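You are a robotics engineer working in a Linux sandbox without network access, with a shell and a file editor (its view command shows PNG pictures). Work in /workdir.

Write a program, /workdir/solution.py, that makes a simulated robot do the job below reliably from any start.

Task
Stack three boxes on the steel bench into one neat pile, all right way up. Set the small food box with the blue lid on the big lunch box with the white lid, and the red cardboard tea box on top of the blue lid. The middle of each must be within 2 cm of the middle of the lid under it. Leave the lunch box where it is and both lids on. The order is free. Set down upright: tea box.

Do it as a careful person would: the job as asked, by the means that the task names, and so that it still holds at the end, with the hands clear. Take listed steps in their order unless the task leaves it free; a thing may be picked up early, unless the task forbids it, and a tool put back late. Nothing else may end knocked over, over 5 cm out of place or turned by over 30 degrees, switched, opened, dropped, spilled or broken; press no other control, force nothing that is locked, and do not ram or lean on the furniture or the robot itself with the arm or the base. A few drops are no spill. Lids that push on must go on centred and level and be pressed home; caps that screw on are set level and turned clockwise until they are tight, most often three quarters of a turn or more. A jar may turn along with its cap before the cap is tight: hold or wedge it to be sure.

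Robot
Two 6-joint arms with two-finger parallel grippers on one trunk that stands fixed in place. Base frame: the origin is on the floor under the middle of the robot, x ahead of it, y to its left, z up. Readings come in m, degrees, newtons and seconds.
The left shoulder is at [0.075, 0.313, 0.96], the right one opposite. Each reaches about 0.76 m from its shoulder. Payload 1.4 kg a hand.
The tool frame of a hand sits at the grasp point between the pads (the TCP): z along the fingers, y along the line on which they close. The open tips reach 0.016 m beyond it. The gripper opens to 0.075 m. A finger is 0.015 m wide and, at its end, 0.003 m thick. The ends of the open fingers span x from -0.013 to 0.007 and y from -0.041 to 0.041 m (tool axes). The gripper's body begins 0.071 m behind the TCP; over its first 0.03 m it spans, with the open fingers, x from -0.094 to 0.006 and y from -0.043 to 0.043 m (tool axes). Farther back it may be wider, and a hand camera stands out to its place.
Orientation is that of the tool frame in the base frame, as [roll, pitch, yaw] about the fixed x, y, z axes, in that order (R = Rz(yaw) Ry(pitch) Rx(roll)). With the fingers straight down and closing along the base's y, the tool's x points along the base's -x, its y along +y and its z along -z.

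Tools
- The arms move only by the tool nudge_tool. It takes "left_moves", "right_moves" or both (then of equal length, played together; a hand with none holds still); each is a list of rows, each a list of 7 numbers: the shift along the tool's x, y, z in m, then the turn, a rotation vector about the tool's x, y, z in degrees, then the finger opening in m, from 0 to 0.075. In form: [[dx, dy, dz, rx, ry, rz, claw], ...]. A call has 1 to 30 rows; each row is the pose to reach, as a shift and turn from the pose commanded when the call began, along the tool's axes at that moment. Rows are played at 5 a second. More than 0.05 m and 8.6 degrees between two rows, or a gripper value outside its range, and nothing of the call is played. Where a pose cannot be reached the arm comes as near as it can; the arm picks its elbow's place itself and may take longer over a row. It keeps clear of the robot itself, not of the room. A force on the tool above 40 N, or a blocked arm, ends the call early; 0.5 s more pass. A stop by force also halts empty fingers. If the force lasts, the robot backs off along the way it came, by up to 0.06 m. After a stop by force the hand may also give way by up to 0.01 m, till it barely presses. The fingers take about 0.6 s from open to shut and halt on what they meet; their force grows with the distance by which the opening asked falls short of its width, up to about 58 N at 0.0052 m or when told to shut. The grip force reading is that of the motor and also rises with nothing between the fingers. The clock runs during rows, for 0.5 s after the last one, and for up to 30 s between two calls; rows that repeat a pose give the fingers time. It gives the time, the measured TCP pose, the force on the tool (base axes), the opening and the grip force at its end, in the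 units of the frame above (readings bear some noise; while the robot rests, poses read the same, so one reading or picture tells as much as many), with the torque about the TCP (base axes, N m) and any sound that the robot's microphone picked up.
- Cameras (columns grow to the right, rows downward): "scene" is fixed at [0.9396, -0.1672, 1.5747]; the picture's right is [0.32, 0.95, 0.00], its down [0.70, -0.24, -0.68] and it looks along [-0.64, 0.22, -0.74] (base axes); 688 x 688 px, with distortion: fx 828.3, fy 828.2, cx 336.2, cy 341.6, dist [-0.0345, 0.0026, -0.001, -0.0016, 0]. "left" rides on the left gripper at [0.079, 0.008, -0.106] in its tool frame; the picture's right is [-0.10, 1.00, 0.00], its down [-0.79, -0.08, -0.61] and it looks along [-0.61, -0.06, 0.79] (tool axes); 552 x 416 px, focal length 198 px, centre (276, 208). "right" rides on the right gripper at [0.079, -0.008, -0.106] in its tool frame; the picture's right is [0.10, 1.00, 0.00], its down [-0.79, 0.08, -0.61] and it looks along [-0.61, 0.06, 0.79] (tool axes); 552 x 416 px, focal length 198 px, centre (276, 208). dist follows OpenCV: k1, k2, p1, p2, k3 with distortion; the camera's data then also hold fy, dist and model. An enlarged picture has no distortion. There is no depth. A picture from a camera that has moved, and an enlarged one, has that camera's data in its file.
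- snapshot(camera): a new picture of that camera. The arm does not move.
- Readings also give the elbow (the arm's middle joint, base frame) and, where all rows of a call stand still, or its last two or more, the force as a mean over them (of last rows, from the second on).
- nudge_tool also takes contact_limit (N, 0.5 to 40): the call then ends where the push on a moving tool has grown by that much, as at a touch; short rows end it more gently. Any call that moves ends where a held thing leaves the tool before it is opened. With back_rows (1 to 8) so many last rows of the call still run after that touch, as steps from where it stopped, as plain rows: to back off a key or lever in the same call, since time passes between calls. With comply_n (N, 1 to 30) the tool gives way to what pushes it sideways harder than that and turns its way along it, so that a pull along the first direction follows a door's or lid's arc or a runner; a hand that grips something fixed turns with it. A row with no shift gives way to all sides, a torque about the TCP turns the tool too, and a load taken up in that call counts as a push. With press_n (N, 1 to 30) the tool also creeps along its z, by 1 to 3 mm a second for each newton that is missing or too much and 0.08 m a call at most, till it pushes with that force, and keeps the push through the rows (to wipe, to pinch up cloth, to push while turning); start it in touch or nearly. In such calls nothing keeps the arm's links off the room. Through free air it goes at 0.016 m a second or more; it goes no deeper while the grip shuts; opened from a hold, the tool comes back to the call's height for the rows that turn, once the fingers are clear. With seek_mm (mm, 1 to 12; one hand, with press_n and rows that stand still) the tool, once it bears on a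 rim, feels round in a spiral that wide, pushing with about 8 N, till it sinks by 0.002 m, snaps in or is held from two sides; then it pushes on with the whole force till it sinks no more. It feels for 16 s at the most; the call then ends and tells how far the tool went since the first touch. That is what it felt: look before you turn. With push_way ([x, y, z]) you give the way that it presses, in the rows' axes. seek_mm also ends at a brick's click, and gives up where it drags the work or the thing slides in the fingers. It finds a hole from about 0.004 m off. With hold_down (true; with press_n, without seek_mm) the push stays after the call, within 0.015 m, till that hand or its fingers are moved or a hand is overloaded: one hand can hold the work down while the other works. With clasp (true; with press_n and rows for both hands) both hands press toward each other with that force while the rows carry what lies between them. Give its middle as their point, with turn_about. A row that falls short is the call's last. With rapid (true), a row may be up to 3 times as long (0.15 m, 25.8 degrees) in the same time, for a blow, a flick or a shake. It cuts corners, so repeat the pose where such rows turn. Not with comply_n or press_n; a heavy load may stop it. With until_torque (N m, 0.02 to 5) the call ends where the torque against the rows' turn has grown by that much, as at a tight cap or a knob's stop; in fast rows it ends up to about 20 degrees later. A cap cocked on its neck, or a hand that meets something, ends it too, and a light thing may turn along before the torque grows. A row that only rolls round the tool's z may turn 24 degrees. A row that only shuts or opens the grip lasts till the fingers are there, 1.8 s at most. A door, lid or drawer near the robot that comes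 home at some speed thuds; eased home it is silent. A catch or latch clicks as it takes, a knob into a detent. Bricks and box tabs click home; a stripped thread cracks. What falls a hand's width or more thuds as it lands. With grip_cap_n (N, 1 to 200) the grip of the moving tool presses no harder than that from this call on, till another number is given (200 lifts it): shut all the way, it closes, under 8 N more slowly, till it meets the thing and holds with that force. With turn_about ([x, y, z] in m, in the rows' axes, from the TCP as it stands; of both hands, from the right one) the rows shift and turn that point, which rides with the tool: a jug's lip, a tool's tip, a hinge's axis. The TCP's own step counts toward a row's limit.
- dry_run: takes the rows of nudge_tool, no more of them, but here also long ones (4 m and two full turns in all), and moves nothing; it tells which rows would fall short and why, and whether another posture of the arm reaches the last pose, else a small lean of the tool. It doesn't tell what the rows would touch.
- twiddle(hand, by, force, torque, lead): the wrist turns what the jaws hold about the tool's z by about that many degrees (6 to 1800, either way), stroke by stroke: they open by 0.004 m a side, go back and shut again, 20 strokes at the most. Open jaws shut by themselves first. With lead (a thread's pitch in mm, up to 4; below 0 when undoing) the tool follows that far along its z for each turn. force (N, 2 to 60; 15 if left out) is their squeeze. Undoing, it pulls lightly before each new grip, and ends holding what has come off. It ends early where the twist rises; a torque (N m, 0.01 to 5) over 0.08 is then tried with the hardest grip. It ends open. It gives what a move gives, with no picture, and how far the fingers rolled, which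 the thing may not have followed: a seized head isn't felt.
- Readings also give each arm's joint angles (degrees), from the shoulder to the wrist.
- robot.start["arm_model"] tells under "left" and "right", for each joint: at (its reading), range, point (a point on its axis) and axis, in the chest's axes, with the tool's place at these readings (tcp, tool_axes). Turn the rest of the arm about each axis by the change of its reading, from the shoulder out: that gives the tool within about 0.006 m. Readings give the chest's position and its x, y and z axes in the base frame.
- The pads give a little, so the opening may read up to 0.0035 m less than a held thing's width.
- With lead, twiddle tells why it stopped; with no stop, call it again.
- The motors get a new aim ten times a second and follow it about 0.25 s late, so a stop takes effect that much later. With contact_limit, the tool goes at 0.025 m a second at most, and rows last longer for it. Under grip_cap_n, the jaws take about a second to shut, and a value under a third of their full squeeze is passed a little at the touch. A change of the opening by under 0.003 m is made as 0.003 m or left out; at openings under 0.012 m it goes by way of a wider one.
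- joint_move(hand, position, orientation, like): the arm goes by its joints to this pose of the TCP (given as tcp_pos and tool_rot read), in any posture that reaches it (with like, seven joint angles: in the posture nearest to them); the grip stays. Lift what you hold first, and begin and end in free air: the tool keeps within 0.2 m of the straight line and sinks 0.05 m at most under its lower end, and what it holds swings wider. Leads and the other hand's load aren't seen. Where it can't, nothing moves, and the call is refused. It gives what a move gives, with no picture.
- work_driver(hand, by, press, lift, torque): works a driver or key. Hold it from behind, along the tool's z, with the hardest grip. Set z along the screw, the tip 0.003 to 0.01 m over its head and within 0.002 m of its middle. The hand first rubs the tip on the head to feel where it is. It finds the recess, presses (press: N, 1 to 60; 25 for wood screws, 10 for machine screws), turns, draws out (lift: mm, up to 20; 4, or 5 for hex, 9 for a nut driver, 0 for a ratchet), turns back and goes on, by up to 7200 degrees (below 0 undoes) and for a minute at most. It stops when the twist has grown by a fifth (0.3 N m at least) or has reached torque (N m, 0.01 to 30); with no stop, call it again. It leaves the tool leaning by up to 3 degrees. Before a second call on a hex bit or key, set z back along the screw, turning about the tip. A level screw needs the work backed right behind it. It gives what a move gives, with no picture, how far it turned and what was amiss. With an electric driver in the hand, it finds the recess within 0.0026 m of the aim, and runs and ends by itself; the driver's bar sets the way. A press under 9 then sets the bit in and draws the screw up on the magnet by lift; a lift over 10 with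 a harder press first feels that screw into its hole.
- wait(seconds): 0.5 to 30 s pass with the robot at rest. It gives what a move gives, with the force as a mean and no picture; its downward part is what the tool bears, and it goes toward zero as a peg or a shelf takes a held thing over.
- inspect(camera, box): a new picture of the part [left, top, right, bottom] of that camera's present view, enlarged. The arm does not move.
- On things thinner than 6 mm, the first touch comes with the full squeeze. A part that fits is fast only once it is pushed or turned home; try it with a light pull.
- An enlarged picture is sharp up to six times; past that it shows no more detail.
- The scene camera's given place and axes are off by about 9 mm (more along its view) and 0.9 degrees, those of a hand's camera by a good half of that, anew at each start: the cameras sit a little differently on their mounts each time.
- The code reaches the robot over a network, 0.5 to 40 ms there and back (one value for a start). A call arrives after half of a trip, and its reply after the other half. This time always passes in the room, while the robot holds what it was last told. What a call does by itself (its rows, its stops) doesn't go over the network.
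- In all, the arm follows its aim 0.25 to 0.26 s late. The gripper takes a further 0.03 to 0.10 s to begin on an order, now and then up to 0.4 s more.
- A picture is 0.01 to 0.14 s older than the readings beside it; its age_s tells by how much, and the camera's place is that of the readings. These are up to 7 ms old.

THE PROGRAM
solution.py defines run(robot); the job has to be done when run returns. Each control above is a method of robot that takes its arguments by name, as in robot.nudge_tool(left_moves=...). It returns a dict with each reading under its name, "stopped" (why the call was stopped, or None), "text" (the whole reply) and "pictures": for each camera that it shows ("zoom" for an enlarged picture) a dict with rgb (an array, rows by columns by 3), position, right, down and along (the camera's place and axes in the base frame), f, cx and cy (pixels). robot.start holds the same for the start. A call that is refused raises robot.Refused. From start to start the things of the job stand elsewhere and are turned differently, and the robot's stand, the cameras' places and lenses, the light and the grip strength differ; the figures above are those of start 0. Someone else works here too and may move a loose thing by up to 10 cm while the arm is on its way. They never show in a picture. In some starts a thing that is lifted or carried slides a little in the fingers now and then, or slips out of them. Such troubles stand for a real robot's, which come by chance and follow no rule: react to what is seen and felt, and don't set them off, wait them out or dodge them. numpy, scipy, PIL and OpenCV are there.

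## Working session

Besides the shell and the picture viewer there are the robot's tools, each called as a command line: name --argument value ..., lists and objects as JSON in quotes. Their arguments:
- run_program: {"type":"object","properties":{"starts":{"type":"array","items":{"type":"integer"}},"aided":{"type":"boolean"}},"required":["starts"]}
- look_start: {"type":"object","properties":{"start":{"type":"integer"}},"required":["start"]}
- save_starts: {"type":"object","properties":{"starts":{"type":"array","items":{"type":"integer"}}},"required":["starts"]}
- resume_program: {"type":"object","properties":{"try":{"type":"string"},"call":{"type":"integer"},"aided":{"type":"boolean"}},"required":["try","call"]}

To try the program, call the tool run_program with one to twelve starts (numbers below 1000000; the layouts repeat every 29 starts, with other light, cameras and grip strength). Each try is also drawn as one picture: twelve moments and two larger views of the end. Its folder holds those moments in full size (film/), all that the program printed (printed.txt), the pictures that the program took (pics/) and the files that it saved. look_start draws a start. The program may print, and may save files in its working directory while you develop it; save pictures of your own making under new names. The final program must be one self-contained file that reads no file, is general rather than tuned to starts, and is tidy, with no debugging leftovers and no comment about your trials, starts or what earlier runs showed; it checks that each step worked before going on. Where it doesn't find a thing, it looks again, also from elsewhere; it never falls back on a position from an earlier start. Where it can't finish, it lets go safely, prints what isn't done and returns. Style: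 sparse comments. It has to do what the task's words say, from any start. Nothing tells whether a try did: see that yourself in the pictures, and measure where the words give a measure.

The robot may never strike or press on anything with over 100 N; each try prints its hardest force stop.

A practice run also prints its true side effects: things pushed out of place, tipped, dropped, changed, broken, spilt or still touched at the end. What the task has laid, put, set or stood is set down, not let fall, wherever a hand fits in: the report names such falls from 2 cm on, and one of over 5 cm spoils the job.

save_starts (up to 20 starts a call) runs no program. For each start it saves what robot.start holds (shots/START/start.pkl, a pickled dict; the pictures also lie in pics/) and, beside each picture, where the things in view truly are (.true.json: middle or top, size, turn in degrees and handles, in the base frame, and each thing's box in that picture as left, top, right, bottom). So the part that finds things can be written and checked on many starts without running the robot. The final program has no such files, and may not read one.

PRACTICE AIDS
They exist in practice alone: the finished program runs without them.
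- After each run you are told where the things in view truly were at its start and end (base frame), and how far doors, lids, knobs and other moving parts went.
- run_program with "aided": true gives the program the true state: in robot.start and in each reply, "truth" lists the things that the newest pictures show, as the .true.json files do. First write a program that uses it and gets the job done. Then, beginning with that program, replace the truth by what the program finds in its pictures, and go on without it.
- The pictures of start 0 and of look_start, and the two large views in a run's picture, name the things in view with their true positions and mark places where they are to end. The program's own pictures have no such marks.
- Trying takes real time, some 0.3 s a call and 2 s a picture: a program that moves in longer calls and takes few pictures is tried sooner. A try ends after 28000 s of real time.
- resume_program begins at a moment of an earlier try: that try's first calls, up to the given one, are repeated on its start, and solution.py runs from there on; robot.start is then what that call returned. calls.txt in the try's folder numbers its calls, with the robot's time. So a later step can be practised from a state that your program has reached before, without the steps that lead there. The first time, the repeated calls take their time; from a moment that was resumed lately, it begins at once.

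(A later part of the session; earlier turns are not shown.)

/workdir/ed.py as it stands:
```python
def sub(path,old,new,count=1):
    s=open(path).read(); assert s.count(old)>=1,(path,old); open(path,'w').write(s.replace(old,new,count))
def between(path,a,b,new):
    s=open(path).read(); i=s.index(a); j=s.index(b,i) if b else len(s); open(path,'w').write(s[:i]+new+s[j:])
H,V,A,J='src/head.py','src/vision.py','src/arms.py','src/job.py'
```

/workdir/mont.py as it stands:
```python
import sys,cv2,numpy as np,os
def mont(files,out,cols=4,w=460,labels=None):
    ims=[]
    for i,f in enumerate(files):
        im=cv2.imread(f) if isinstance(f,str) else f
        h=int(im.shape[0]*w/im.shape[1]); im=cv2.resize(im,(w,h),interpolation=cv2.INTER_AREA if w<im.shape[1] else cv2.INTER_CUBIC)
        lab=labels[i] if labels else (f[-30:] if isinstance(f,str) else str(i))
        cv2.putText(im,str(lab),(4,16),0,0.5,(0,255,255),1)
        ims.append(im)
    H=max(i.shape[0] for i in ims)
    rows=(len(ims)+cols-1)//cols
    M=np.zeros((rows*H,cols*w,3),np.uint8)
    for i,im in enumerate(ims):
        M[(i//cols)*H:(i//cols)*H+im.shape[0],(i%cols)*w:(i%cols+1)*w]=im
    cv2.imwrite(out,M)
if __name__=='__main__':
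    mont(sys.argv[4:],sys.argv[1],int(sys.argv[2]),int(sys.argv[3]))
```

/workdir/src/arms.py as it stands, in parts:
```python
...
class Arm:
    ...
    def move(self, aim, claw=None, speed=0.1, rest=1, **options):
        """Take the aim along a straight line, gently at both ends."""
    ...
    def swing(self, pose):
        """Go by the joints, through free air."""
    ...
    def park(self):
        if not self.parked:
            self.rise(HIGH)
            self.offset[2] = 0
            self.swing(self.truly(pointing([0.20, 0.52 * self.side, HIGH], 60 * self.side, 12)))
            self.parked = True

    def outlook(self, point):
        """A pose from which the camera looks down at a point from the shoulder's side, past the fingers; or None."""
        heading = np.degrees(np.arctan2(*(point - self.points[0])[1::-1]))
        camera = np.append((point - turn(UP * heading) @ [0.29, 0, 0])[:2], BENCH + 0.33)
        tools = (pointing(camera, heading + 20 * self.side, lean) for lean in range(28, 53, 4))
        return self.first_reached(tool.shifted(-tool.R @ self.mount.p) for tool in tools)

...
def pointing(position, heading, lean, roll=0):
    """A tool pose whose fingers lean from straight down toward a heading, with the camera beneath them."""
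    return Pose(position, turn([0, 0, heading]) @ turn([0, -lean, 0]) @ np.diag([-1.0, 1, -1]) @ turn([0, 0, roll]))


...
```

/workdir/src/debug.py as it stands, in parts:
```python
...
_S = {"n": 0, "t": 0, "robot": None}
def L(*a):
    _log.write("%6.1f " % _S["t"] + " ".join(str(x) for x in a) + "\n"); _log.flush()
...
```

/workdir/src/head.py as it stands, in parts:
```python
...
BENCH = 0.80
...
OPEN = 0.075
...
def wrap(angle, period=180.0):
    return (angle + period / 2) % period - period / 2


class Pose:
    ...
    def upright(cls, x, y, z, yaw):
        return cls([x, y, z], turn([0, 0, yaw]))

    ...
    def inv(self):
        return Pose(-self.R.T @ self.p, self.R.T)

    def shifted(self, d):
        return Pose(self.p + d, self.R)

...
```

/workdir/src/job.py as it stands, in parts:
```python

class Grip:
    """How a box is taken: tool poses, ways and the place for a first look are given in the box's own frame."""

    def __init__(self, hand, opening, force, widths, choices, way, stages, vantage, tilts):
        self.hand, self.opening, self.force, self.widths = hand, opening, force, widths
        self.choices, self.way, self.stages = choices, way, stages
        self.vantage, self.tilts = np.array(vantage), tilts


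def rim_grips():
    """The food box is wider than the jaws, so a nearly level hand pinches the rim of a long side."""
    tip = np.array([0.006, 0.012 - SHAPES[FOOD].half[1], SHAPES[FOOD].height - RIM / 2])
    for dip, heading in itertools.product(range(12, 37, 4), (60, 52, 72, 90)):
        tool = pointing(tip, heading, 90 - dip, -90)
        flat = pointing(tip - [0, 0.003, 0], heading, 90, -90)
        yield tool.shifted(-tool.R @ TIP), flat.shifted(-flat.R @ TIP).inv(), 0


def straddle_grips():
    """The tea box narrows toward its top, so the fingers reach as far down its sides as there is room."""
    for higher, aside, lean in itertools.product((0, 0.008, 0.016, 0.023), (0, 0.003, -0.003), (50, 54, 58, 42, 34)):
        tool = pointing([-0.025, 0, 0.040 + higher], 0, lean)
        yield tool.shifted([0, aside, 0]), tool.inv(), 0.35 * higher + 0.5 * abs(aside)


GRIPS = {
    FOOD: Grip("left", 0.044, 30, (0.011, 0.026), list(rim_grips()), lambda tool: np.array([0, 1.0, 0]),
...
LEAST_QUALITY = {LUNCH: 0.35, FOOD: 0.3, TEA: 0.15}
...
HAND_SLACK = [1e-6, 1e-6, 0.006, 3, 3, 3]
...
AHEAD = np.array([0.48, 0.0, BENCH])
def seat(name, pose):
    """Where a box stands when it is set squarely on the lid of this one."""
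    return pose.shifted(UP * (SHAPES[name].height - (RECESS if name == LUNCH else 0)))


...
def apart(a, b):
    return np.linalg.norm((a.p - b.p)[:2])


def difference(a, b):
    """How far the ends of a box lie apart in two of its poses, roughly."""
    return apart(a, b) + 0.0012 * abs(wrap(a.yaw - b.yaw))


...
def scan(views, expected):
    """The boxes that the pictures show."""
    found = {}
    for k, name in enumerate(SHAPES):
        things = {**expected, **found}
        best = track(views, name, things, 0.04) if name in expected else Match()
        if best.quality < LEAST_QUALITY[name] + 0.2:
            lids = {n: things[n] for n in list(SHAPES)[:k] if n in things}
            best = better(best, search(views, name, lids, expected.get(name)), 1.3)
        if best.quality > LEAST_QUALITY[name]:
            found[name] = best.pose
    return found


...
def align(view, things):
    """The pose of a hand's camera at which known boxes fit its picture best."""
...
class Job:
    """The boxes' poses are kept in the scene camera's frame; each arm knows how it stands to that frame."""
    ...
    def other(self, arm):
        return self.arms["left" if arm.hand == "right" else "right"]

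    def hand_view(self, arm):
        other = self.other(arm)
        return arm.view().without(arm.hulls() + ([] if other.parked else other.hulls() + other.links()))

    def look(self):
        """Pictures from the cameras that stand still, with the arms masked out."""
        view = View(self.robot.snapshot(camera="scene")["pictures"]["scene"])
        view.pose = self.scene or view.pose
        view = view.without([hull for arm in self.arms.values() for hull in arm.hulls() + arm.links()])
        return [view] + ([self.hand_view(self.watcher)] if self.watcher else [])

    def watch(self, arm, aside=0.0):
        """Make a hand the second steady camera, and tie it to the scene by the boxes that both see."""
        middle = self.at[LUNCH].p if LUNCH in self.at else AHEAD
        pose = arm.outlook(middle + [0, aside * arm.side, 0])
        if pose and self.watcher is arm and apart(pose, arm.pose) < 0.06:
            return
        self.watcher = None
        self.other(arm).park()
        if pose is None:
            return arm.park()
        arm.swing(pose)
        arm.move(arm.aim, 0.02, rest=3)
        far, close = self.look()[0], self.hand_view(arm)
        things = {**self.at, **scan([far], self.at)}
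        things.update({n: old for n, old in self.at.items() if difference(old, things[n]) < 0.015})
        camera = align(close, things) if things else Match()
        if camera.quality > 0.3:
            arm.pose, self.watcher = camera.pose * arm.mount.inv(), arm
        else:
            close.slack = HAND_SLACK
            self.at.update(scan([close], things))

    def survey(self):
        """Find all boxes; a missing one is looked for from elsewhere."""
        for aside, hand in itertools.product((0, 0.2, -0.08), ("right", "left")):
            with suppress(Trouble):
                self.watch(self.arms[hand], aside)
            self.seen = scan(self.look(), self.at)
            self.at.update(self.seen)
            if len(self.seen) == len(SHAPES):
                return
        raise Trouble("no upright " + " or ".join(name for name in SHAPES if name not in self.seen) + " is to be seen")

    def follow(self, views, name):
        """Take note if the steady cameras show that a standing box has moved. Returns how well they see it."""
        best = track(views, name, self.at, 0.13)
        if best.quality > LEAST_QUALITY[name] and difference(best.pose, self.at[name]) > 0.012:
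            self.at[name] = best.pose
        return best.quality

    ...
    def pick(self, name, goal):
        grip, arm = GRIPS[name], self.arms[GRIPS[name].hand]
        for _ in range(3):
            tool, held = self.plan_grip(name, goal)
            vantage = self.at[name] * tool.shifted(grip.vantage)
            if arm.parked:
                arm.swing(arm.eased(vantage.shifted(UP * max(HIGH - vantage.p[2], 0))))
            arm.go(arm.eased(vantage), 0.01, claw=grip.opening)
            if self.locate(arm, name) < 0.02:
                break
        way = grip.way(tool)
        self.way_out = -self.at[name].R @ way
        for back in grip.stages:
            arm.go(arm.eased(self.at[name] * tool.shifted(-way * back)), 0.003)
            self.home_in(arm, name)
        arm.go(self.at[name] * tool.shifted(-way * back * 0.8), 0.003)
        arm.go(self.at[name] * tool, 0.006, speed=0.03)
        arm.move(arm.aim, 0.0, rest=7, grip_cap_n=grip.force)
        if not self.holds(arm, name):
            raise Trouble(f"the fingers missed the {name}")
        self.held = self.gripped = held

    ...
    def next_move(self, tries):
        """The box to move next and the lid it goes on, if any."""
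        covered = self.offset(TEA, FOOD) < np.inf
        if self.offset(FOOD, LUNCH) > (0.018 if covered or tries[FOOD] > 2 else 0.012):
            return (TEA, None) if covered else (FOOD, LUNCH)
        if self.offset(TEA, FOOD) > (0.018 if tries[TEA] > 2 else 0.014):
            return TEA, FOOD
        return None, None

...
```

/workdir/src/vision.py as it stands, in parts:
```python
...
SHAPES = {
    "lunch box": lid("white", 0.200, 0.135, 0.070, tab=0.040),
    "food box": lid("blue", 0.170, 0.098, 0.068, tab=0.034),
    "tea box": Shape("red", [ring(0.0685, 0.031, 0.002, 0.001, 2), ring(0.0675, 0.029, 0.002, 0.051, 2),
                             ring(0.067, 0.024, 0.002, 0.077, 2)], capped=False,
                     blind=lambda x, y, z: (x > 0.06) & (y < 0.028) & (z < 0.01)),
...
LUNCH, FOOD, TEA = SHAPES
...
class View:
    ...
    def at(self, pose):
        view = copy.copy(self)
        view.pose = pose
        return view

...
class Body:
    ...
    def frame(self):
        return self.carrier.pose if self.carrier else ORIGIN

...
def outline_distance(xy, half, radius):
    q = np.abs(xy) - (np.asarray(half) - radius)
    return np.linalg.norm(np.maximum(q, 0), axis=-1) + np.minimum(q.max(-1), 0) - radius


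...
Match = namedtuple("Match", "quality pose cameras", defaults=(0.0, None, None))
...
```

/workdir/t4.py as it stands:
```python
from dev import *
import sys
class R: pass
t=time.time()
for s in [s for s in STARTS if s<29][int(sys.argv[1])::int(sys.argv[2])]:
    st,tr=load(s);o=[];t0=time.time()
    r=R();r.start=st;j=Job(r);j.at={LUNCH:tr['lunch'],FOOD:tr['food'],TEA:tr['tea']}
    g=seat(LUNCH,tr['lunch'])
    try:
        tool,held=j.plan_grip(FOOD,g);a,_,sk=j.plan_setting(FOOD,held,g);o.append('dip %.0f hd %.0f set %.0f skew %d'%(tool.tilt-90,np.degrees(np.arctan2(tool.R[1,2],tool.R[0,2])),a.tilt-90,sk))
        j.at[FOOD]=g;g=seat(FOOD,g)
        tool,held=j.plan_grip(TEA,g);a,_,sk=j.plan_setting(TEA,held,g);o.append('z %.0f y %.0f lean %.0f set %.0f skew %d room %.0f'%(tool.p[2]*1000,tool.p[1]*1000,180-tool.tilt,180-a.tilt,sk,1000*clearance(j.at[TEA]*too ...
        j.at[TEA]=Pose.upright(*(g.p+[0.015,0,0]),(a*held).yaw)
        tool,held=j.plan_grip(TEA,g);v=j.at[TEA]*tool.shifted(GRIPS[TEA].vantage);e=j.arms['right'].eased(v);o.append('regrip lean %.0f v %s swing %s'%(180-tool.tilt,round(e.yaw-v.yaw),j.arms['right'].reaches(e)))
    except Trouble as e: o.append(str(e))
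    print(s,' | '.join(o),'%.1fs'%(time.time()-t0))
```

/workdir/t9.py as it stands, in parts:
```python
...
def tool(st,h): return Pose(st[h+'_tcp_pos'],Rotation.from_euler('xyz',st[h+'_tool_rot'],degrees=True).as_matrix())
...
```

View /workdir/v/a.jpg

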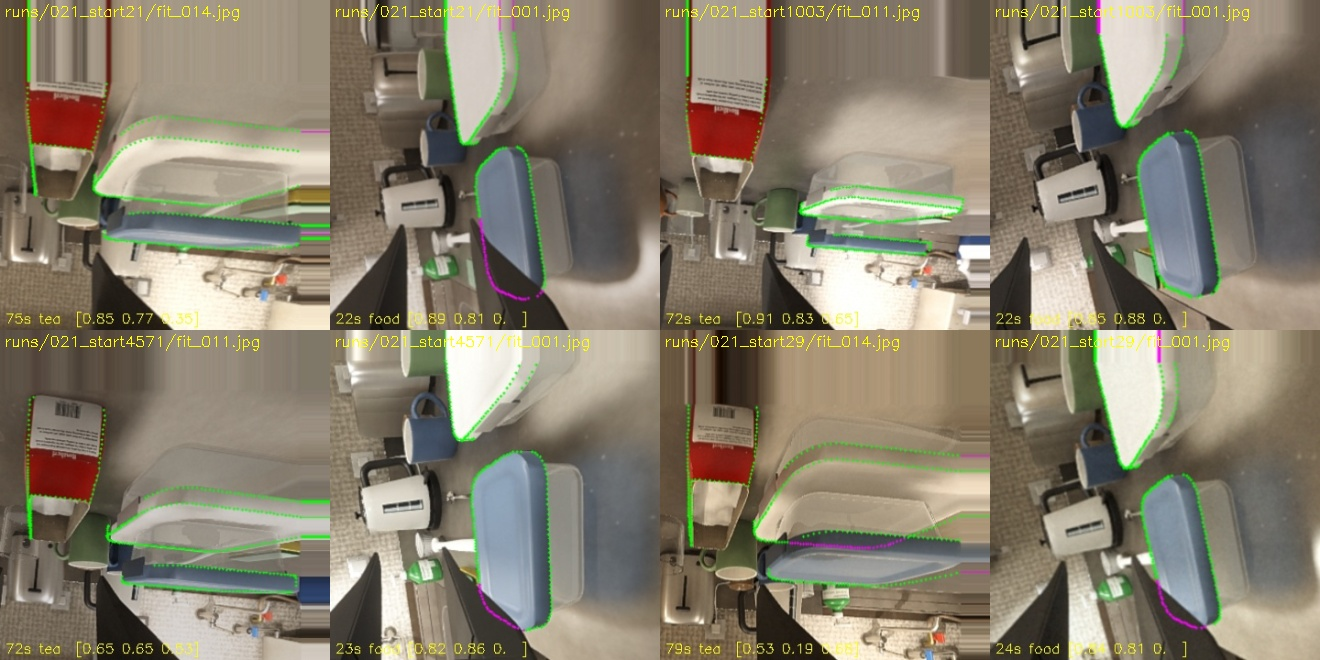

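```bash
cd /workdir; export OMP_NUM_THREADS=1; python - <<'EOF'
from ed import *
sub(A,"heading + 20 * self.side, lean","heading + 32 * self.side, lean")
between(J,"class Grip:","def rim_grips",'''# choices: (tool pose, the box's pose in the jaws, cost); way and the tool poses are given in the box's own frame.
Grip = namedtuple("Grip", "hand opening force widths choices way stages vantage tilts")


''')
between(J,"GRIPS = {","PILE =",'''def rim_vantage(box, tool):
    return box * tool.shifted([0, -0.045, 0.11])


def straddle_vantage(box, tool):
    return box * pointing([-0.095, 0, 0.165] if box.p[2] < BENCH + 0.1 else [-0.15, 0, 0.11], 0, 32)


GRIPS = {
    FOOD: Grip(hand="left", opening=0.044, force=30, widths=(0.011, 0.026), choices=list(rim_grips()),
               way=lambda tool: np.array([0, 1.0, 0]), stages=(0.04, 0.024), vantage=rim_vantage,
               tilts=range(6, 34, 3)),
    TEA: Grip(hand="right", opening=OPEN, force=30, widths=(0.042, 0.069), choices=list(straddle_grips()),
              way=lambda tool: tool.R[:, 2], stages=(0.085, 0.056), vantage=straddle_vantage, tilts=(0, -4, 4)),
}
''')
sub(J,"vantage = self.at[name] * tool.shifted(grip.vantage)","vantage = grip.vantage(self.at[name], tool)")
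between(J,"    def watch(self","    def survey(",'''    def outlook(self, arm, aside):
        return arm.outlook((self.at[LUNCH].p if LUNCH in self.at else AHEAD) + [0, aside * arm.side, 0])

    def watch(self, arm, aside=0.0):
        """Make a hand the second steady camera, and tie it to the scene by the boxes that both see."""
        pose = self.outlook(arm, aside)
        if pose and self.watcher is arm and apart(pose, arm.pose) < 0.06:
            return
        self.watcher = None
        for each in self.arms.values():
            each.park()
        self.notice(scan(self.look(), self.at))
        pose = self.outlook(arm, aside)
        if pose is None:
            return
        arm.swing(pose)
        arm.move(arm.aim, 0.02, rest=3)
        close = self.hand_view(arm)
        camera = align(close, self.at) if self.at else Match()
        if camera.quality > 0.3:
            arm.pose, self.watcher = camera.pose * arm.mount.inv(), arm
        else:
            close.slack = HAND_SLACK
            self.notice(scan([close], self.at))
            arm.park()

    def notice(self, found):
        """Take note of the boxes that are new or have moved."""
        self.at.update({name: pose for name, pose in found.items()
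                        if name not in self.at or difference(pose, self.at[name]) > 0.012})

''')
sub(J,'''        if best.quality > LEAST_QUALITY[name] and difference(best.pose, self.at[name]) > 0.012:
            self.at[name] = best.pose
''','''        if best.quality > LEAST_QUALITY[name]:
            self.notice({name: best.pose})
''')
sub(J,"return apart(a, b) + 0.0012 * abs(wrap(a.yaw - b.yaw))","return np.linalg.norm(a.p - b.p) + 0.0012 * abs(wrap(a.yaw - b.yaw))")
sub(J,"(0.018 if covered or tries[FOOD] > 2 else 0.012)","(0.018 if covered or tries[FOOD] > 2 else 0.013)")
sub(J,"(0.018 if tries[TEA] > 2 else 0.014)","(0.018 if tries[TEA] > 2 else 0.015)")
open('src/debug.py','a').write('''
EMULATE = "__EMU__"
_transfer = Job.transfer
def _emulated(self, name, under, goal):
    n = _S[name] = _S.get(name, 0) + 1
    rng = np.random.default_rng(int(np.asarray(self.robot.start["pictures"]["scene"]["rgb"]).sum()) + len(name))
    a = rng.uniform(0, 6.28); d = np.array([np.cos(a), np.sin(a), 0])
    if n == 1 and EMULATE == "off":
        _carry = Job.carry
        def carry(s, *args): return _carry(s, *args).shifted(d * 0.022)
        Job.carry = carry; L("EMULATE off", d)
        try: return _transfer(self, name, under, goal)
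        finally: Job.carry = _carry
    if n == 1 and EMULATE == "moved":
        with suppress(Trouble): self.watch(self.other(self.arms[GRIPS[name].hand]))
        which = name if rng.random() < 0.6 else under
        for _ in range(200):
            a = rng.uniform(0, 6.28); d = np.array([np.cos(a), np.sin(a), 0]) * rng.uniform(0.04, 0.1)
            new = Pose.upright(*(self.at[which].p + d), self.at[which].yaw + rng.uniform(-20, 20))
            pts = new(SHAPES[which].points)
            if pts[:, 0].min() > 0.33 and all(outline_distance(p.inv()(pts)[:, :2], SHAPES[m].half, 0.01).min() > 0.012 for m, p in self.at.items() if m != which and abs(p.p[2] - new.p[2]) < .01): break
        if which == FOOD and name == TEA: self.at[LUNCH] = new * self.at[FOOD].inv() * self.at[LUNCH]
        self.at[which] = new; goal = seat(under, self.at[under]); L("EMULATE moved", which, d)
    return _transfer(self, name, under, goal)
Job.transfer = _emulated
''')
EOF
cat > build.sh <<'EOF'
#!/bin/bash
cd /workdir
cat src/head.py src/vision.py src/arms.py src/job.py > solution.py
if [ "$1" = debug ]; then sed "s/__EMU__/$2/" src/debug.py >> solution.py; fi
EOF
sed -i 's/v=j.at\[TEA\]\*tool.shifted(GRIPS\[TEA\].vantage)/v=GRIPS[TEA].vantage(j.at[TEA],tool)/; s/round(e.yaw-v.yaw)/(round(e.yaw-v.yaw),round(e.tilt-v.tilt))/' t4.py
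sed -i "s/^        j.at\[TEA\]=Pose.upright/        v=GRIPS[TEA].vantage(j.at[TEA],tool);e=j.arms['right'].eased(v);o.append('v %d %d'%(round(wrap(e.yaw-v.yaw)),round(e.tilt-v.tilt)));o.append(str([j.arms[h].outlook(tr['lunch'].p) and round(180-j.arms[h].outlook(tr['lunch'].p).tilt) for h in HANDS]))\n&/" t4.py; python t4.py 0 2 | cut -d'|' -f2-; ./build.sh debug off
```

```text
 z 40 y -3 lean 58 set 58 skew 0 room 3 | v 0 0 | [28, 28] | regrip lean 50 v (-24, 0) swing True 0.5s
 z 40 y 0 lean 50 set 50 skew 0 room 25 | v 0 0 | [28, 28] | regrip lean 50 v (-6, 0) swing True 0.1s
 z 40 y 0 lean 50 set 50 skew 0 room 25 | v 0 0 | [28, 28] | regrip lean 50 v (-24, 0) swing True 0.1s
 z 40 y 0 lean 50 set 50 skew 0 room 25 | v 0 0 | [28, 28] | regrip lean 50 v (-24, 0) swing True 0.1s
 z 40 y 0 lean 50 set 50 skew 0 room 25 | v 0 0 | [28, 28] | regrip lean 50 v (-24, 0) swing True 0.1s
 z 40 y 0 lean 50 set 50 skew 0 room 25 | v 0 0 | [28, 28] | regrip lean 50 v (-24, 0) swing True 0.1s
 z 40 y 0 lean 58 set 58 skew 5 room 8 | v 0 0 | [28, 28] | regrip lean 58 v (-54, 0) swing True 0.6s
 z 40 y 0 lean 50 set 50 skew 0 room 22 | v 0 0 | [28, 28] | regrip lean 50 v (-24, 0) swing True 0.1s
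 z 40 y 0 lean 50 set 50 skew 0 room 25 | v 0 0 | [28, 28] | regrip lean 50 v (-24, 0) swing True 0.1s
 z 40 y 0 lean 50 set 50 skew 0 room 25 | v 0 0 | [28, 28] | regrip lean 50 v (-24, 0) swing True 0.1s
 z 40 y 0 lean 50 set 50 skew 0 room 25 | v 0 0 | [28, 28] | regrip lean 50 v (-6, 0) swing True 0.1s
 z 40 y 0 lean 50 set 50 skew 0 room 25 | v 0 0 | [28, 28] | regrip lean 50 v (-24, 0) swing True 0.2s
 z 40 y 0 lean 50 set 50 skew 0 room 25 | v 0 0 | [28, 28] | regrip lean 50 v (-24, 0) swing True 0.1s
 z 40 y 0 lean 50 set 50 skew 0 room 25 | v 0 0 | [28, 28] | regrip lean 50 v (-24, 0) swing True 0.2s
```

```bash
cd /workdir; export OMP_NUM_THREADS=1; python - <<'EOF'
from ed import *
sub(J,"    return box * pointing([-0.095, 0, 0.165] if box.p[2] < BENCH + 0.1 else [-0.15, 0, 0.11], 0, 32)\n",
"    on_pile = box.p[2] > BENCH + 0.1\n    return box * (pointing([-0.14, 0, 0.11], 0, 46) if on_pile else pointing([-0.095, 0, 0.165], 0, 32))\n")
EOF
python t4.py 0 4 | cut -d'|' -f5-; ./build.sh debug off
```

```text
 regrip lean 50 v (-6, 0) swing True 0.5s
 regrip lean 50 v (-6, 0) swing True 0.1s
 regrip lean 50 v (-6, 0) swing True 0.1s
 regrip lean 58 v (-12, 0) swing True 0.5s
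 regrip lean 50 v (-6, 0) swing True 0.1s
 regrip lean 50 v (0, 0) swing True 0.1s
 regrip lean 50 v (-6, 0) swing True 0.1s
```

run_program --starts '[29,137,12,302]' --aided true

```text
start 29: the program ran to its end; ended at 224 s after 226 calls; force stops 0; side effects: none; picture: runs/022_start29/film.png
truly, at the start (base frame, m): food box middle [0.48, 0.22, 0.83], turned -90.0 degrees; lid middle [0.49, -0.01, 0.861], turned -90.0 degrees; tea box middle [0.509, -0.169, 0.839], turned 0.0 degrees; lid middle [0.48, 0.22, 0.859], turned -90.0 degrees; handleless tea cup middle [0.635, -0.335, 0.839], turned -90.0 degrees; tumbler middle [0.65, -0.25, 0.846], turned -90.0 degrees; lunch box middle [0.49, -0.01, 0.831], turned -90.0 degrees; mug middle [0.65, -0.125, 0.847], turned -70.0 degrees; teapot middle [0.67, -0.46, 0.847], turned 80.0 degrees; toaster browning dial middle [0.747, -0.24, 0.838], turned to 100.0 degrees (shut 0.0, open 250.0); toaster cancel button middle [0.75, -0.18, 0.838], slid to -0.0 (shut 0.0, open 0.002); top bench unit drawer middle [0.647, -0.022, 0.688], slid to 0.0 (shut 0.0, open 0.605); mug middle [0.71, -0.01, 0.847], turned -120.0 degrees
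truly, at the end (base frame, m): food box middle [0.49, -0.013, 0.896], turned -89.0 degrees; lid middle [0.49, -0.01, 0.861], turned -90.0 degrees; tea box middle [0.49, -0.01, 0.973], turned 90.0 degrees; lid middle [0.49, -0.013, 0.925], turned -89.0 degrees
truly, parts that move: toaster browning dial turns from 0 (shut) to 250 (open) degrees: 100 at the start, 100 to 100 on the way, 100 at the end; toaster cancel button slides from 0 (shut) to 2 (open) mm: -0 at the start, -0 to -0 on the way, -0 at the end; top bench unit drawer slides from 0 (shut) to 605 (open) mm: 0 at the start, 0 to 0 on the way, 0 at the end; kettle switch turns from 0 (shut) to 14 (open) degrees: 0 at the start, 0 to 0 on the way, 0 at the end; toaster lever slides from 0 (shut) to 76 (open) mm: -0 at the start, -0 to -0 on the way, -0 at the end
Done: the food box stands on the lunch box, 2 mm from the middle.
Done: the tea box stands on the food box, 6 mm from the middle.

start 137: the program ran to its end; ended at 284 s after 281 calls; force stops 0; side effects: none; picture: runs/022_start137/film.png
truly, at the start (base frame, m): food box middle [0.48, 0.22, 0.83], turned -90.0 degrees; lid middle [0.49, -0.01, 0.861], turned -90.0 degrees; tea box middle [0.494, -0.16, 0.839], turned 0.0 degrees; lid middle [0.48, 0.22, 0.859], turned -90.0 degrees; handleless tea cup middle [0.635, -0.335, 0.839], turned -90.0 degrees; tumbler middle [0.65, -0.25, 0.846], turned -90.0 degrees; teapot lid middle [0.67, -0.458, 0.903], turned 80.0 degrees; lunch box middle [0.49, -0.01, 0.831], turned -90.0 degrees; mug middle [0.65, -0.125, 0.847], turned -70.0 degrees; teapot middle [0.67, -0.46, 0.847], turned 80.0 degrees; toaster cancel button middle [0.75, -0.18, 0.838], slid to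 -0.0 (shut 0.0, open 0.002); top bench unit drawer middle [0.647, -0.022, 0.688], slid to 0.0 (shut 0.0, open 0.605); mug middle [0.71, -0.01, 0.847], turned -120.0 degrees
truly, at the end (base frame, m): food box middle [0.485, 0.007, 0.896], turned -82.0 degrees; lid middle [0.49, -0.007, 0.861], turned -89.0 degrees; tea box middle [0.487, 0.001, 0.973], turned 99.0 degrees; lid middle [0.485, 0.007, 0.925], turned -82.0 degrees
truly, parts that move: toaster cancel button slides from 0 (shut) to 2 (open) mm: -0 at the start, -0 to -0 on the way, -0 at the end; top bench unit drawer slides from 0 (shut) to 605 (open) mm: 0 at the start, 0 to 0 on the way, 0 at the end; kettle switch turns from 0 (shut) to 14 (open) degrees: 0 at the start, 0 to 0 on the way, 0 at the end; second bench unit drawer slides from 0 (shut) to 605 (open) mm: 0 at the start, 0 to 0 on the way, 0 at the end; toaster browning dial turns from 0 (shut) to 250 (open) degrees: 100 at the start, 100 to 100 on the way, 100 at the end; toaster lever slides from 0 (shut) to 76 (open) mm: -0 at the start, -0 to -0 on the way, -0 at the end; kettle lid turns from 0 (shut) to 82 (open) degrees: -0 at the start, -0 to -0 on the way, -0 at the end
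Looking again: the tea box has moved.
Done: the food box stands on the lunch box, 16 mm from the middle.
Done: the tea box stands on the food box, 5 mm from the middle.

start 12: the program ran to its end; ended at 233 s after 240 calls; force stops 0; side effects: none; picture: runs/022_start12/film.png
truly, at the start (base frame, m): food box middle [0.53, 0.27, 0.83], turned -90.0 degrees; lid middle [0.54, 0.04, 0.861], turned -90.0 degrees; tea box middle [0.49, -0.176, 0.839], turned 0.0 degrees; lid middle [0.53, 0.27, 0.859], turned -90.0 degrees; handleless tea cup middle [0.685, -0.285, 0.839], turned -90.0 degrees; tumbler middle [0.7, -0.2, 0.846], turned -90.0 degrees; teapot lid middle [0.72, -0.408, 0.903], turned 80.0 degrees; teapot middle [0.72, -0.41, 0.847], turned 80.0 degrees; lunch box middle [0.54, 0.04, 0.831], turned -90.0 degrees; mug middle [0.7, -0.075, 0.847], turned -70.0 degrees
truly, at the end (base frame, m): food box middle [0.544, 0.041, 0.896], turned -89.0 degrees; lid middle [0.54, 0.04, 0.861], turned -90.0 degrees; tea box middle [0.545, 0.043, 0.973], turned 85.0 degrees; lid middle [0.544, 0.041, 0.925], turned -89.0 degrees
truly, parts that move: top bench unit drawer slides from 0 (shut) to 605 (open) mm: 0 at the start, 0 to 0 on the way, 0 at the end; second bench unit drawer slides from 0 (shut) to 605 (open) mm: 0 at the start, 0 to 0 on the way, 0 at the end; toaster browning dial turns from 0 (shut) to 250 (open) degrees: 100 at the start, 100 to 100 on the way, 100 at the end; toaster lever slides from 0 (shut) to 76 (open) mm: -0 at the start, -0 to -0 on the way, -0 at the end; kettle lid turns from 0 (shut) to 82 (open) degrees: -0 at the start, -0 to -0 on the way, -0 at the end
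Looking again: the tea box has moved.
Looking again: the tea box has moved.
Done: the food box stands on the lunch box, 3 mm from the middle.
Done: the tea box stands on the food box, 6 mm from the middle.

start 302: the program ran to its end; ended at 292 s after 301 calls; force stops 0; side effects: none; picture: runs/022_start302/film.png
truly, at the start (base frame, m): food box middle [0.53, 0.27, 0.83], turned -90.0 degrees; lid middle [0.54, 0.04, 0.861], turned -90.0 degrees; tea box middle [0.49, -0.176, 0.839], turned 0.0 degrees; lid middle [0.53, 0.27, 0.859], turned -90.0 degrees; handleless tea cup middle [0.685, -0.285, 0.839], turned -90.0 degrees; tumbler middle [0.7, -0.2, 0.846], turned -90.0 degrees; teapot lid middle [0.72, -0.408, 0.903], turned 80.0 degrees; teapot middle [0.72, -0.41, 0.847], turned 80.0 degrees; lunch box middle [0.54, 0.04, 0.831], turned -90.0 degrees; mug middle [0.7, -0.075, 0.847], turned -70.0 degrees; toaster browning dial middle [0.797, -0.19, 0.838], turned to 100.0 degrees (shut 0.0, open 250.0); toaster cancel button middle [0.8, -0.13, 0.838], slid to -0.0 (shut 0.0, open 0.002)
truly, at the end (base frame, m): food box middle [0.538, 0.04, 0.896], turned -90.0 degrees; lid middle [0.54, 0.04, 0.861], turned -90.0 degrees; tea box middle [0.49, -0.176, 0.839], turned 0.0 degrees; lid middle [0.538, 0.04, 0.925], turned -90.0 degrees
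truly, parts that move: toaster browning dial turns from 0 (shut) to 250 (open) degrees: 100 at the start, 100 to 100 on the way, 100 at the end; toaster cancel button slides from 0 (shut) to 2 (open) mm: -0 at the start, -0 to -0 on the way, -0 at the end; top bench unit drawer slides from 0 (shut) to 605 (open) mm: 0 at the start, 0 to 0 on the way, 0 at the end; kettle switch turns from 0 (shut) to 14 (open) degrees: 0 at the start, 0 to 0 on the way, 0 at the end; second bench unit drawer slides from 0 (shut) to 605 (open) mm: 0 at the start, 0 to 0 on the way, 0 at the end
Looking again: the tea box has moved.
Looking again: the tea box has moved.
Looking again: the tea box has moved.
Looking again: the tea box has moved.
Looking again: the tea box has moved.
Looking again: the tea box has moved.
Done: the food box stands on the lunch box, 3 mm from the middle.
Not done: the tea box does not stand on the middle of the food box.
```

```bash
cd /workdir; for r in 302 12 137; do echo "== $r"; grep "locate\|home_in\|watch right True\|EMUL\|survey" runs/022_start$r/log.txt | sed 's/  */ /g; s/ box//g; s/ t0\.0//g; s/survey.*offsets/survey/; s/tilt 0.0//g' | awk '{k=$0; sub(/^ *[0-9.]* /,"",k)} k!=p{print} {p=k}' | cut -c1-150 | head -${N:-24}; done
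```

```text
== 302
 19.3 watch right True err [ -7. -10. -9.] [ 0.3 2.9 -5. ]
 19.3 survey inf inf RELERR [ 1. 1. -0.]  RELERR [-1. -2. 0.] 
 19.3 EMULATE off [0.638 0.77 0. ]
 19.3 watch right True err [ -7. -10. -9.] [ 0.3 2.9 -5. ]
 23.4 locate food q [0.79 0.81 0. ] #1 [0.531 0.267 0.8 ] y-90.3 off 0 err [-11. -2. 6.] [ 3.7 1.2 -0.4]
 27.8 home_in food q [0.78] #2 [0.531 0.267 0.8 ] y-90.3 off 0 err [-10. -2. 15.] [ 4.1 1.2 -0.7]
 29.2 home_in food q [0.78] #3 [0.531 0.267 0.8 ] y-90.3 off 0 err [-10. -2. 16.] [ 4.1 1.2 -0.9]
 66.0 watch right True err [ -7. -10. -9.] [ 0.3 2.9 -5. ]
 66.0 survey 18 inf RELERR [-1. -0. -0.]  RELERR [ 0. -0. 0.] 
 66.0 watch right True err [ -7. -10. -9.] [ 0.3 2.9 -5. ]
 69.3 locate food q [0.86 0.71 0. ] #10 [0.553 0.049 0.866] y-89.4 off 0 err [-15. -1. 14.] [ 3.2 1.7 -2.6]
 72.7 home_in food q [0.88] #11 [0.553 0.049 0.866] y-89.4 off 0 err [-15. -2. 17.] [ 3.3 1.7 -2.6]
 74.0 home_in food q [0.89] #12 [0.553 0.049 0.866] y-89.4 off 0 err [-15. -2. 17.] [ 3.2 1.7 -2.6]
 107.6 watch right True err [ -7. -10. -9.] [ 0.3 2.9 -5. ]
 107.6 survey 3 inf RELERR [-0. 1. -0.]  RELERR [-0. -1. 0.] 
 107.6 EMULATE off [0.154 0.988 0. ]
 118.5 locate tea q [0.62 0.87 0.28] #20 [ 0.49 -0.181 0.8 ] y-0.4 off 0 err [-12. -12. -5.] [ 0.8 3.4 -5.4]
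 122.9 home_in tea q [0.27] #21 [ 0.49 -0.181 0.8 ] y-0.4 off 0 err [-11. -9. -6.] [ 0.7 3.4 -5.4]
 126.3 home_in FAILED tea [0.19] #22
 139.4 watch right True err [ -6. -10. -6.] [ 1. 3.4 -5.4]
 139.4 survey 3 inf RELERR [-0. 1. -0.]  RELERR [ 1. -3. 0.] 
 149.7 locate tea q [0.64 0.86 0.28] #25 [ 0.491 -0.182 0.8 ] y-1.1 off 0 err [-12. -10. -5.] [ 0.9 3.5 -5.6]
 153.3 home_in tea q [0.27] #26 [ 0.491 -0.182 0.8 ] y-1.1 off 0 err [-12. -8. -5.] [ 0.8 3.5 -5.6]
 155.7 home_in FAILED tea [0.18] #27
== 12
 18.4 watch right True err [-8. -3. -6.] [ 0.4 3.7 -4.4]
 18.4 survey inf inf RELERR [ 2. 1. -0.]  RELERR [-5. -1. 0.] 
 18.4 EMULATE off [0.301 0.954 0. ]
 18.4 watch right True err [-8. -3. -6.] [ 0.4 3.7 -4.4]
 22.3 locate food q [0.85 0.85 0. ] #1 [0.535 0.274 0.8 ] y-90.9 off 0 err [-11. 10. 15.] [ 2.5 2.1 -1.1]
 26.6 home_in food q [0.73] #2 [0.535 0.274 0.8 ] y-90.9 off 0 err [-10. 10. 17.] [ 2.9 2.1 -1.2]
 27.8 home_in food q [0.75] #3 [0.535 0.274 0.8 ] y-90.9 off 0 err [-10. 10. 17.] [ 3. 2.1 -1.2]
 65.1 watch right True err [-8. -3. -6.] [ 0.4 3.7 -4.4]
 65.1 survey 19 inf RELERR [ 0. -0. -2.] tilt 0/2 RELERR [-3. 0. 2.] 
 65.1 watch right True err [-8. -3. -6.] [ 0.4 3.7 -4.4]
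 68.1 locate food q [0.9 0.73 0. ] #10 [0.552 0.059 0.866] y-90.7 off 0 err [-12. 8. 14.] [ 3.3 1.7 -3.3]
 72.4 home_in food q [0.85] #11 [0.552 0.059 0.866] y-90.7 off 0 err [-12. 7. 15.] [ 3.7 1.9 -3.8]
 76.4 home_in food q [0.88] #12 [0.552 0.059 0.866] y-90.7 off 0 err [-12. 7. 15.] [ 3.6 2. -3.8]
 112.7 watch right True err [-8. -3. -6.] [ 0.4 3.7 -4.4]
 112.7 survey 3 inf RELERR [-1. -1. -0.]  RELERR [-2. 1. 0.] 
 112.7 EMULATE off [-0.783 -0.622 0. ]
 123.1 locate tea q [0.8 0.86 0.42] #20 [ 0.49 -0.173 0.8 ] y0.1 off 0 err [-9. -4. -9.] [-0. 3.5 -4.7]
 125.7 home_in tea q [0.29] #21 [ 0.49 -0.173 0.8 ] y0.1 off 0 err [-9. -3. -9.] [-0. 3.5 -4.7]
 128.9 home_in FAILED tea [0.25] #22
 142.9 watch right True err [-8. -4. -8.] [ 0.2 3.3 -4.7]
 142.9 survey 3 inf RELERR [-1. -1. -0.]  RELERR [-1. 1. 0.] 
 153.0 locate tea q [0.82 0.86 0.41] #25 [ 0.491 -0.174 0.8 ] y-0.9 off 0 err [-8. -3. -8.] [ 0.1 3.6 -4.7]
 155.6 home_in tea q [0.29] #26 [ 0.491 -0.174 0.8 ] y-0.9 off 0 err [-8. -2. -9.] [ 0.1 3.6 -4.7]
 157.9 home_in FAILED tea [0.25] #27
== 137
 19.1 watch right True err [-8. -1. -1.] [-0.6 -1. -0.1]
 19.1 survey inf inf RELERR [-2. -0. 0.]  RELERR [ 3. -1. -0.] 
 19.1 EMULATE off [-0.752 0.659 0. ]
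 19.1 watch right True err [-8. -1. -1.] [-0.6 -1. -0.1]
 24.3 locate food q [0.87 0.82 0. ] #1 [0.477 0.218 0.8 ] y-89.6 off 0 err [ 5. -2. -7.] [-1.6 -1.1 -6.2]
 27.5 home_in food q [0.73] #2 [0.477 0.218 0.8 ] y-89.6 off 0 err [ 5. -2. -2.] [-1.2 -1.1 -6.3]
 29.9 home_in food q [0.71] #3 [0.477 0.218 0.8 ] y-89.6 off 0 err [ 5. -2. -2.] [-1.3 -1.1 -6.4]
 71.5 watch right True err [-8. -1. -1.] [-0.6 -1. -0.1]
 71.5 survey 29 inf RELERR [ 2. 6. -3.] tilt 0/3 RELERR [-0. -6. 3.] 
 71.5 watch right True err [-8. -1. -1.] [-0.6 -1. -0.1]
 76.4 locate food q [0.67 0.65 0.55] #16 [0.47 0.01 0.866] y-84.2 off 0 err [-7. 15. -7.] [-3.3 -0.2 -3.4]
 80.4 home_in food q [0.8] #17 [0.47 0.01 0.866] y-84.2 off 0 err [ -8. 14. -15.] [-3.5 -0. -4. ]
 82.7 home_in food q [0.67] #18 [0.47 0.01 0.866] y-84.2 off 0 err [ -8. 14. -15.] [-3. -0.1 -3.8]
 117.8 watch right True err [-8. -1. -1.] [-0.6 -1. -0.1]
 117.8 survey 3 inf RELERR [-2. -2. -0.]  RELERR [3. 2. 0.] 
 117.8 EMULATE off [0.993 0.12 0. ]
 130.1 locate tea q [0.73 0.58 0.36] #26 [ 0.495 -0.162 0.8 ] y0.7 off 0 err [-8. -5. -0.] [-1.1 -1.5 -0.1]
 132.4 home_in tea q [0.74] #27 [ 0.495 -0.162 0.8 ] y0.7 off 0 err [-8. -5. -3.] [-1.1 -1.5 -0.2]
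 136.9 home_in tea q [0.67] #28 [ 0.495 -0.162 0.8 ] y0.7 off 0 err [-7. -4. -2.] [-1. -1.6 -0.2]
 185.5 watch right True err [-11. -2. 0.] [-0.3 -1.2 0.2]
 185.5 survey 6 25 RELERR [-2. -1. -0.]  RELERR [2. 3. 0.] 
 195.1 locate tea q [0.06 0. 0.46] #40 [0.513 0.06 0.934] y74.8 off 84 err [-12. -0. 5.] [-1.8 -2. 1.6]
 197.3 locate tea q [0.15 0.28 0.43] #41 [ 0.51 -0.011 0.934] y94.5 off 94 err [ 1. -19. -2.] [-5.5 -3.8 0.4]
 200.0 locate tea q [0.11 0. 0.48] #42 [0.506 0.06 0.934] y78.0 off 90 err [ 1. -18. 7.] [-4.4 -6.6 -0.9]
```

```bash
cd /workdir; python mont.py v/a.jpg 4 380 runs/022_start302/fit_02[0-2].jpg runs/022_start12/fit_02[0-2].jpg runs/022_start137/fit_04[01].jpg; W=150 ./lg 022_start137 185 201 all | grep -v "true\|watch" | head -30
```

```text
 185.5 align q 0.81 [0.9 0.67 0.63] #38 0.5s
 185.5 track lunch q 0.90 [0.489 -0.012 0.8 ] y90.2
 185.5 track food q 0.69 [0.485 -0.008 0.866] y-85.5
 185.5 track tea q 0.63 [0.509 -0.004 0.934] y91.3
 185.5 survey lunc [0.489 -0.012 0.8 ] y90.2 | food [0.485 -0.008 0.866] y-85.5 | tea [0.509 -0.004 0.934] y91.3 offsets 6 25 RELERR [-2. -1. -0.] til
 188.2 track lunch q 0.90 [0.49 -0.01 0.8 ] y91.1
 188.2 track food q 0.80 [0.487 -0.005 0.866] y-85.0
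 188.2 track tea q 0.58 [0.508 -0.001 0.934] y96.1
 191.6 align q 0.82 [0.86 0.79 0.58] #39 0.5s
 191.6 plan tea dip 40 heading 0
 195.1 go r 1 calls [0.512 -0.144 1.039] miss [0. 0. 5.] lag [1. -2. 1.] w 0.0749 F [3.5, 0.5, 1.7]
 195.1 track tea q 0.52 [0.509 -0. 0.934] y94.5
 195.1 track tea q 0.38 [0.513 0.06 0.934] y74.8
 195.1 locate tea q [0.06 0. 0.46] #40 [0.513 0.06 0.934] y74.8 off 84 err [-12. -0. 5.] [-1.8 -2. 1.6]
 195.1 plan tea dip 40 heading 0
 197.3 go r 1 calls [0.478 -0.079 1.041] miss [-2. 4. 3.] lag [-1. 2. 4.] w 0.0749 F [5.4, 0.7, 1.8]
 197.3 track tea q 0.54 [0.51 -0.011 0.934] y94.5
 197.3 track tea q 0.30 [0.503 0.011 0.934] y92.0
 197.3 locate tea q [0.15 0.28 0.43] #41 [0.51 -0.011 0.934] y94.5 off 94 err [1. -19. -2.] [-5.5 -3.8 0.4]
 197.3 plan tea dip 40 heading 0
 200.0 go r 1 calls [0.52 -0.148 1.049] miss [1. -2. -5.] lag [1. -0. -1.] w 0.0749 F [-7.2, -0.8, -2.8]
 200.0 track tea q 0.49 [0.51 -0.014 0.934] y94.6
 200.0 track tea q 0.42 [0.506 0.06 0.934] y78.0
 200.0 locate tea q [0.11 0. 0.48] #42 [0.506 0.06 0.934] y78.0 off 90 err [1. -18. 7.] [-4.4 -6.6 -0.9]
```

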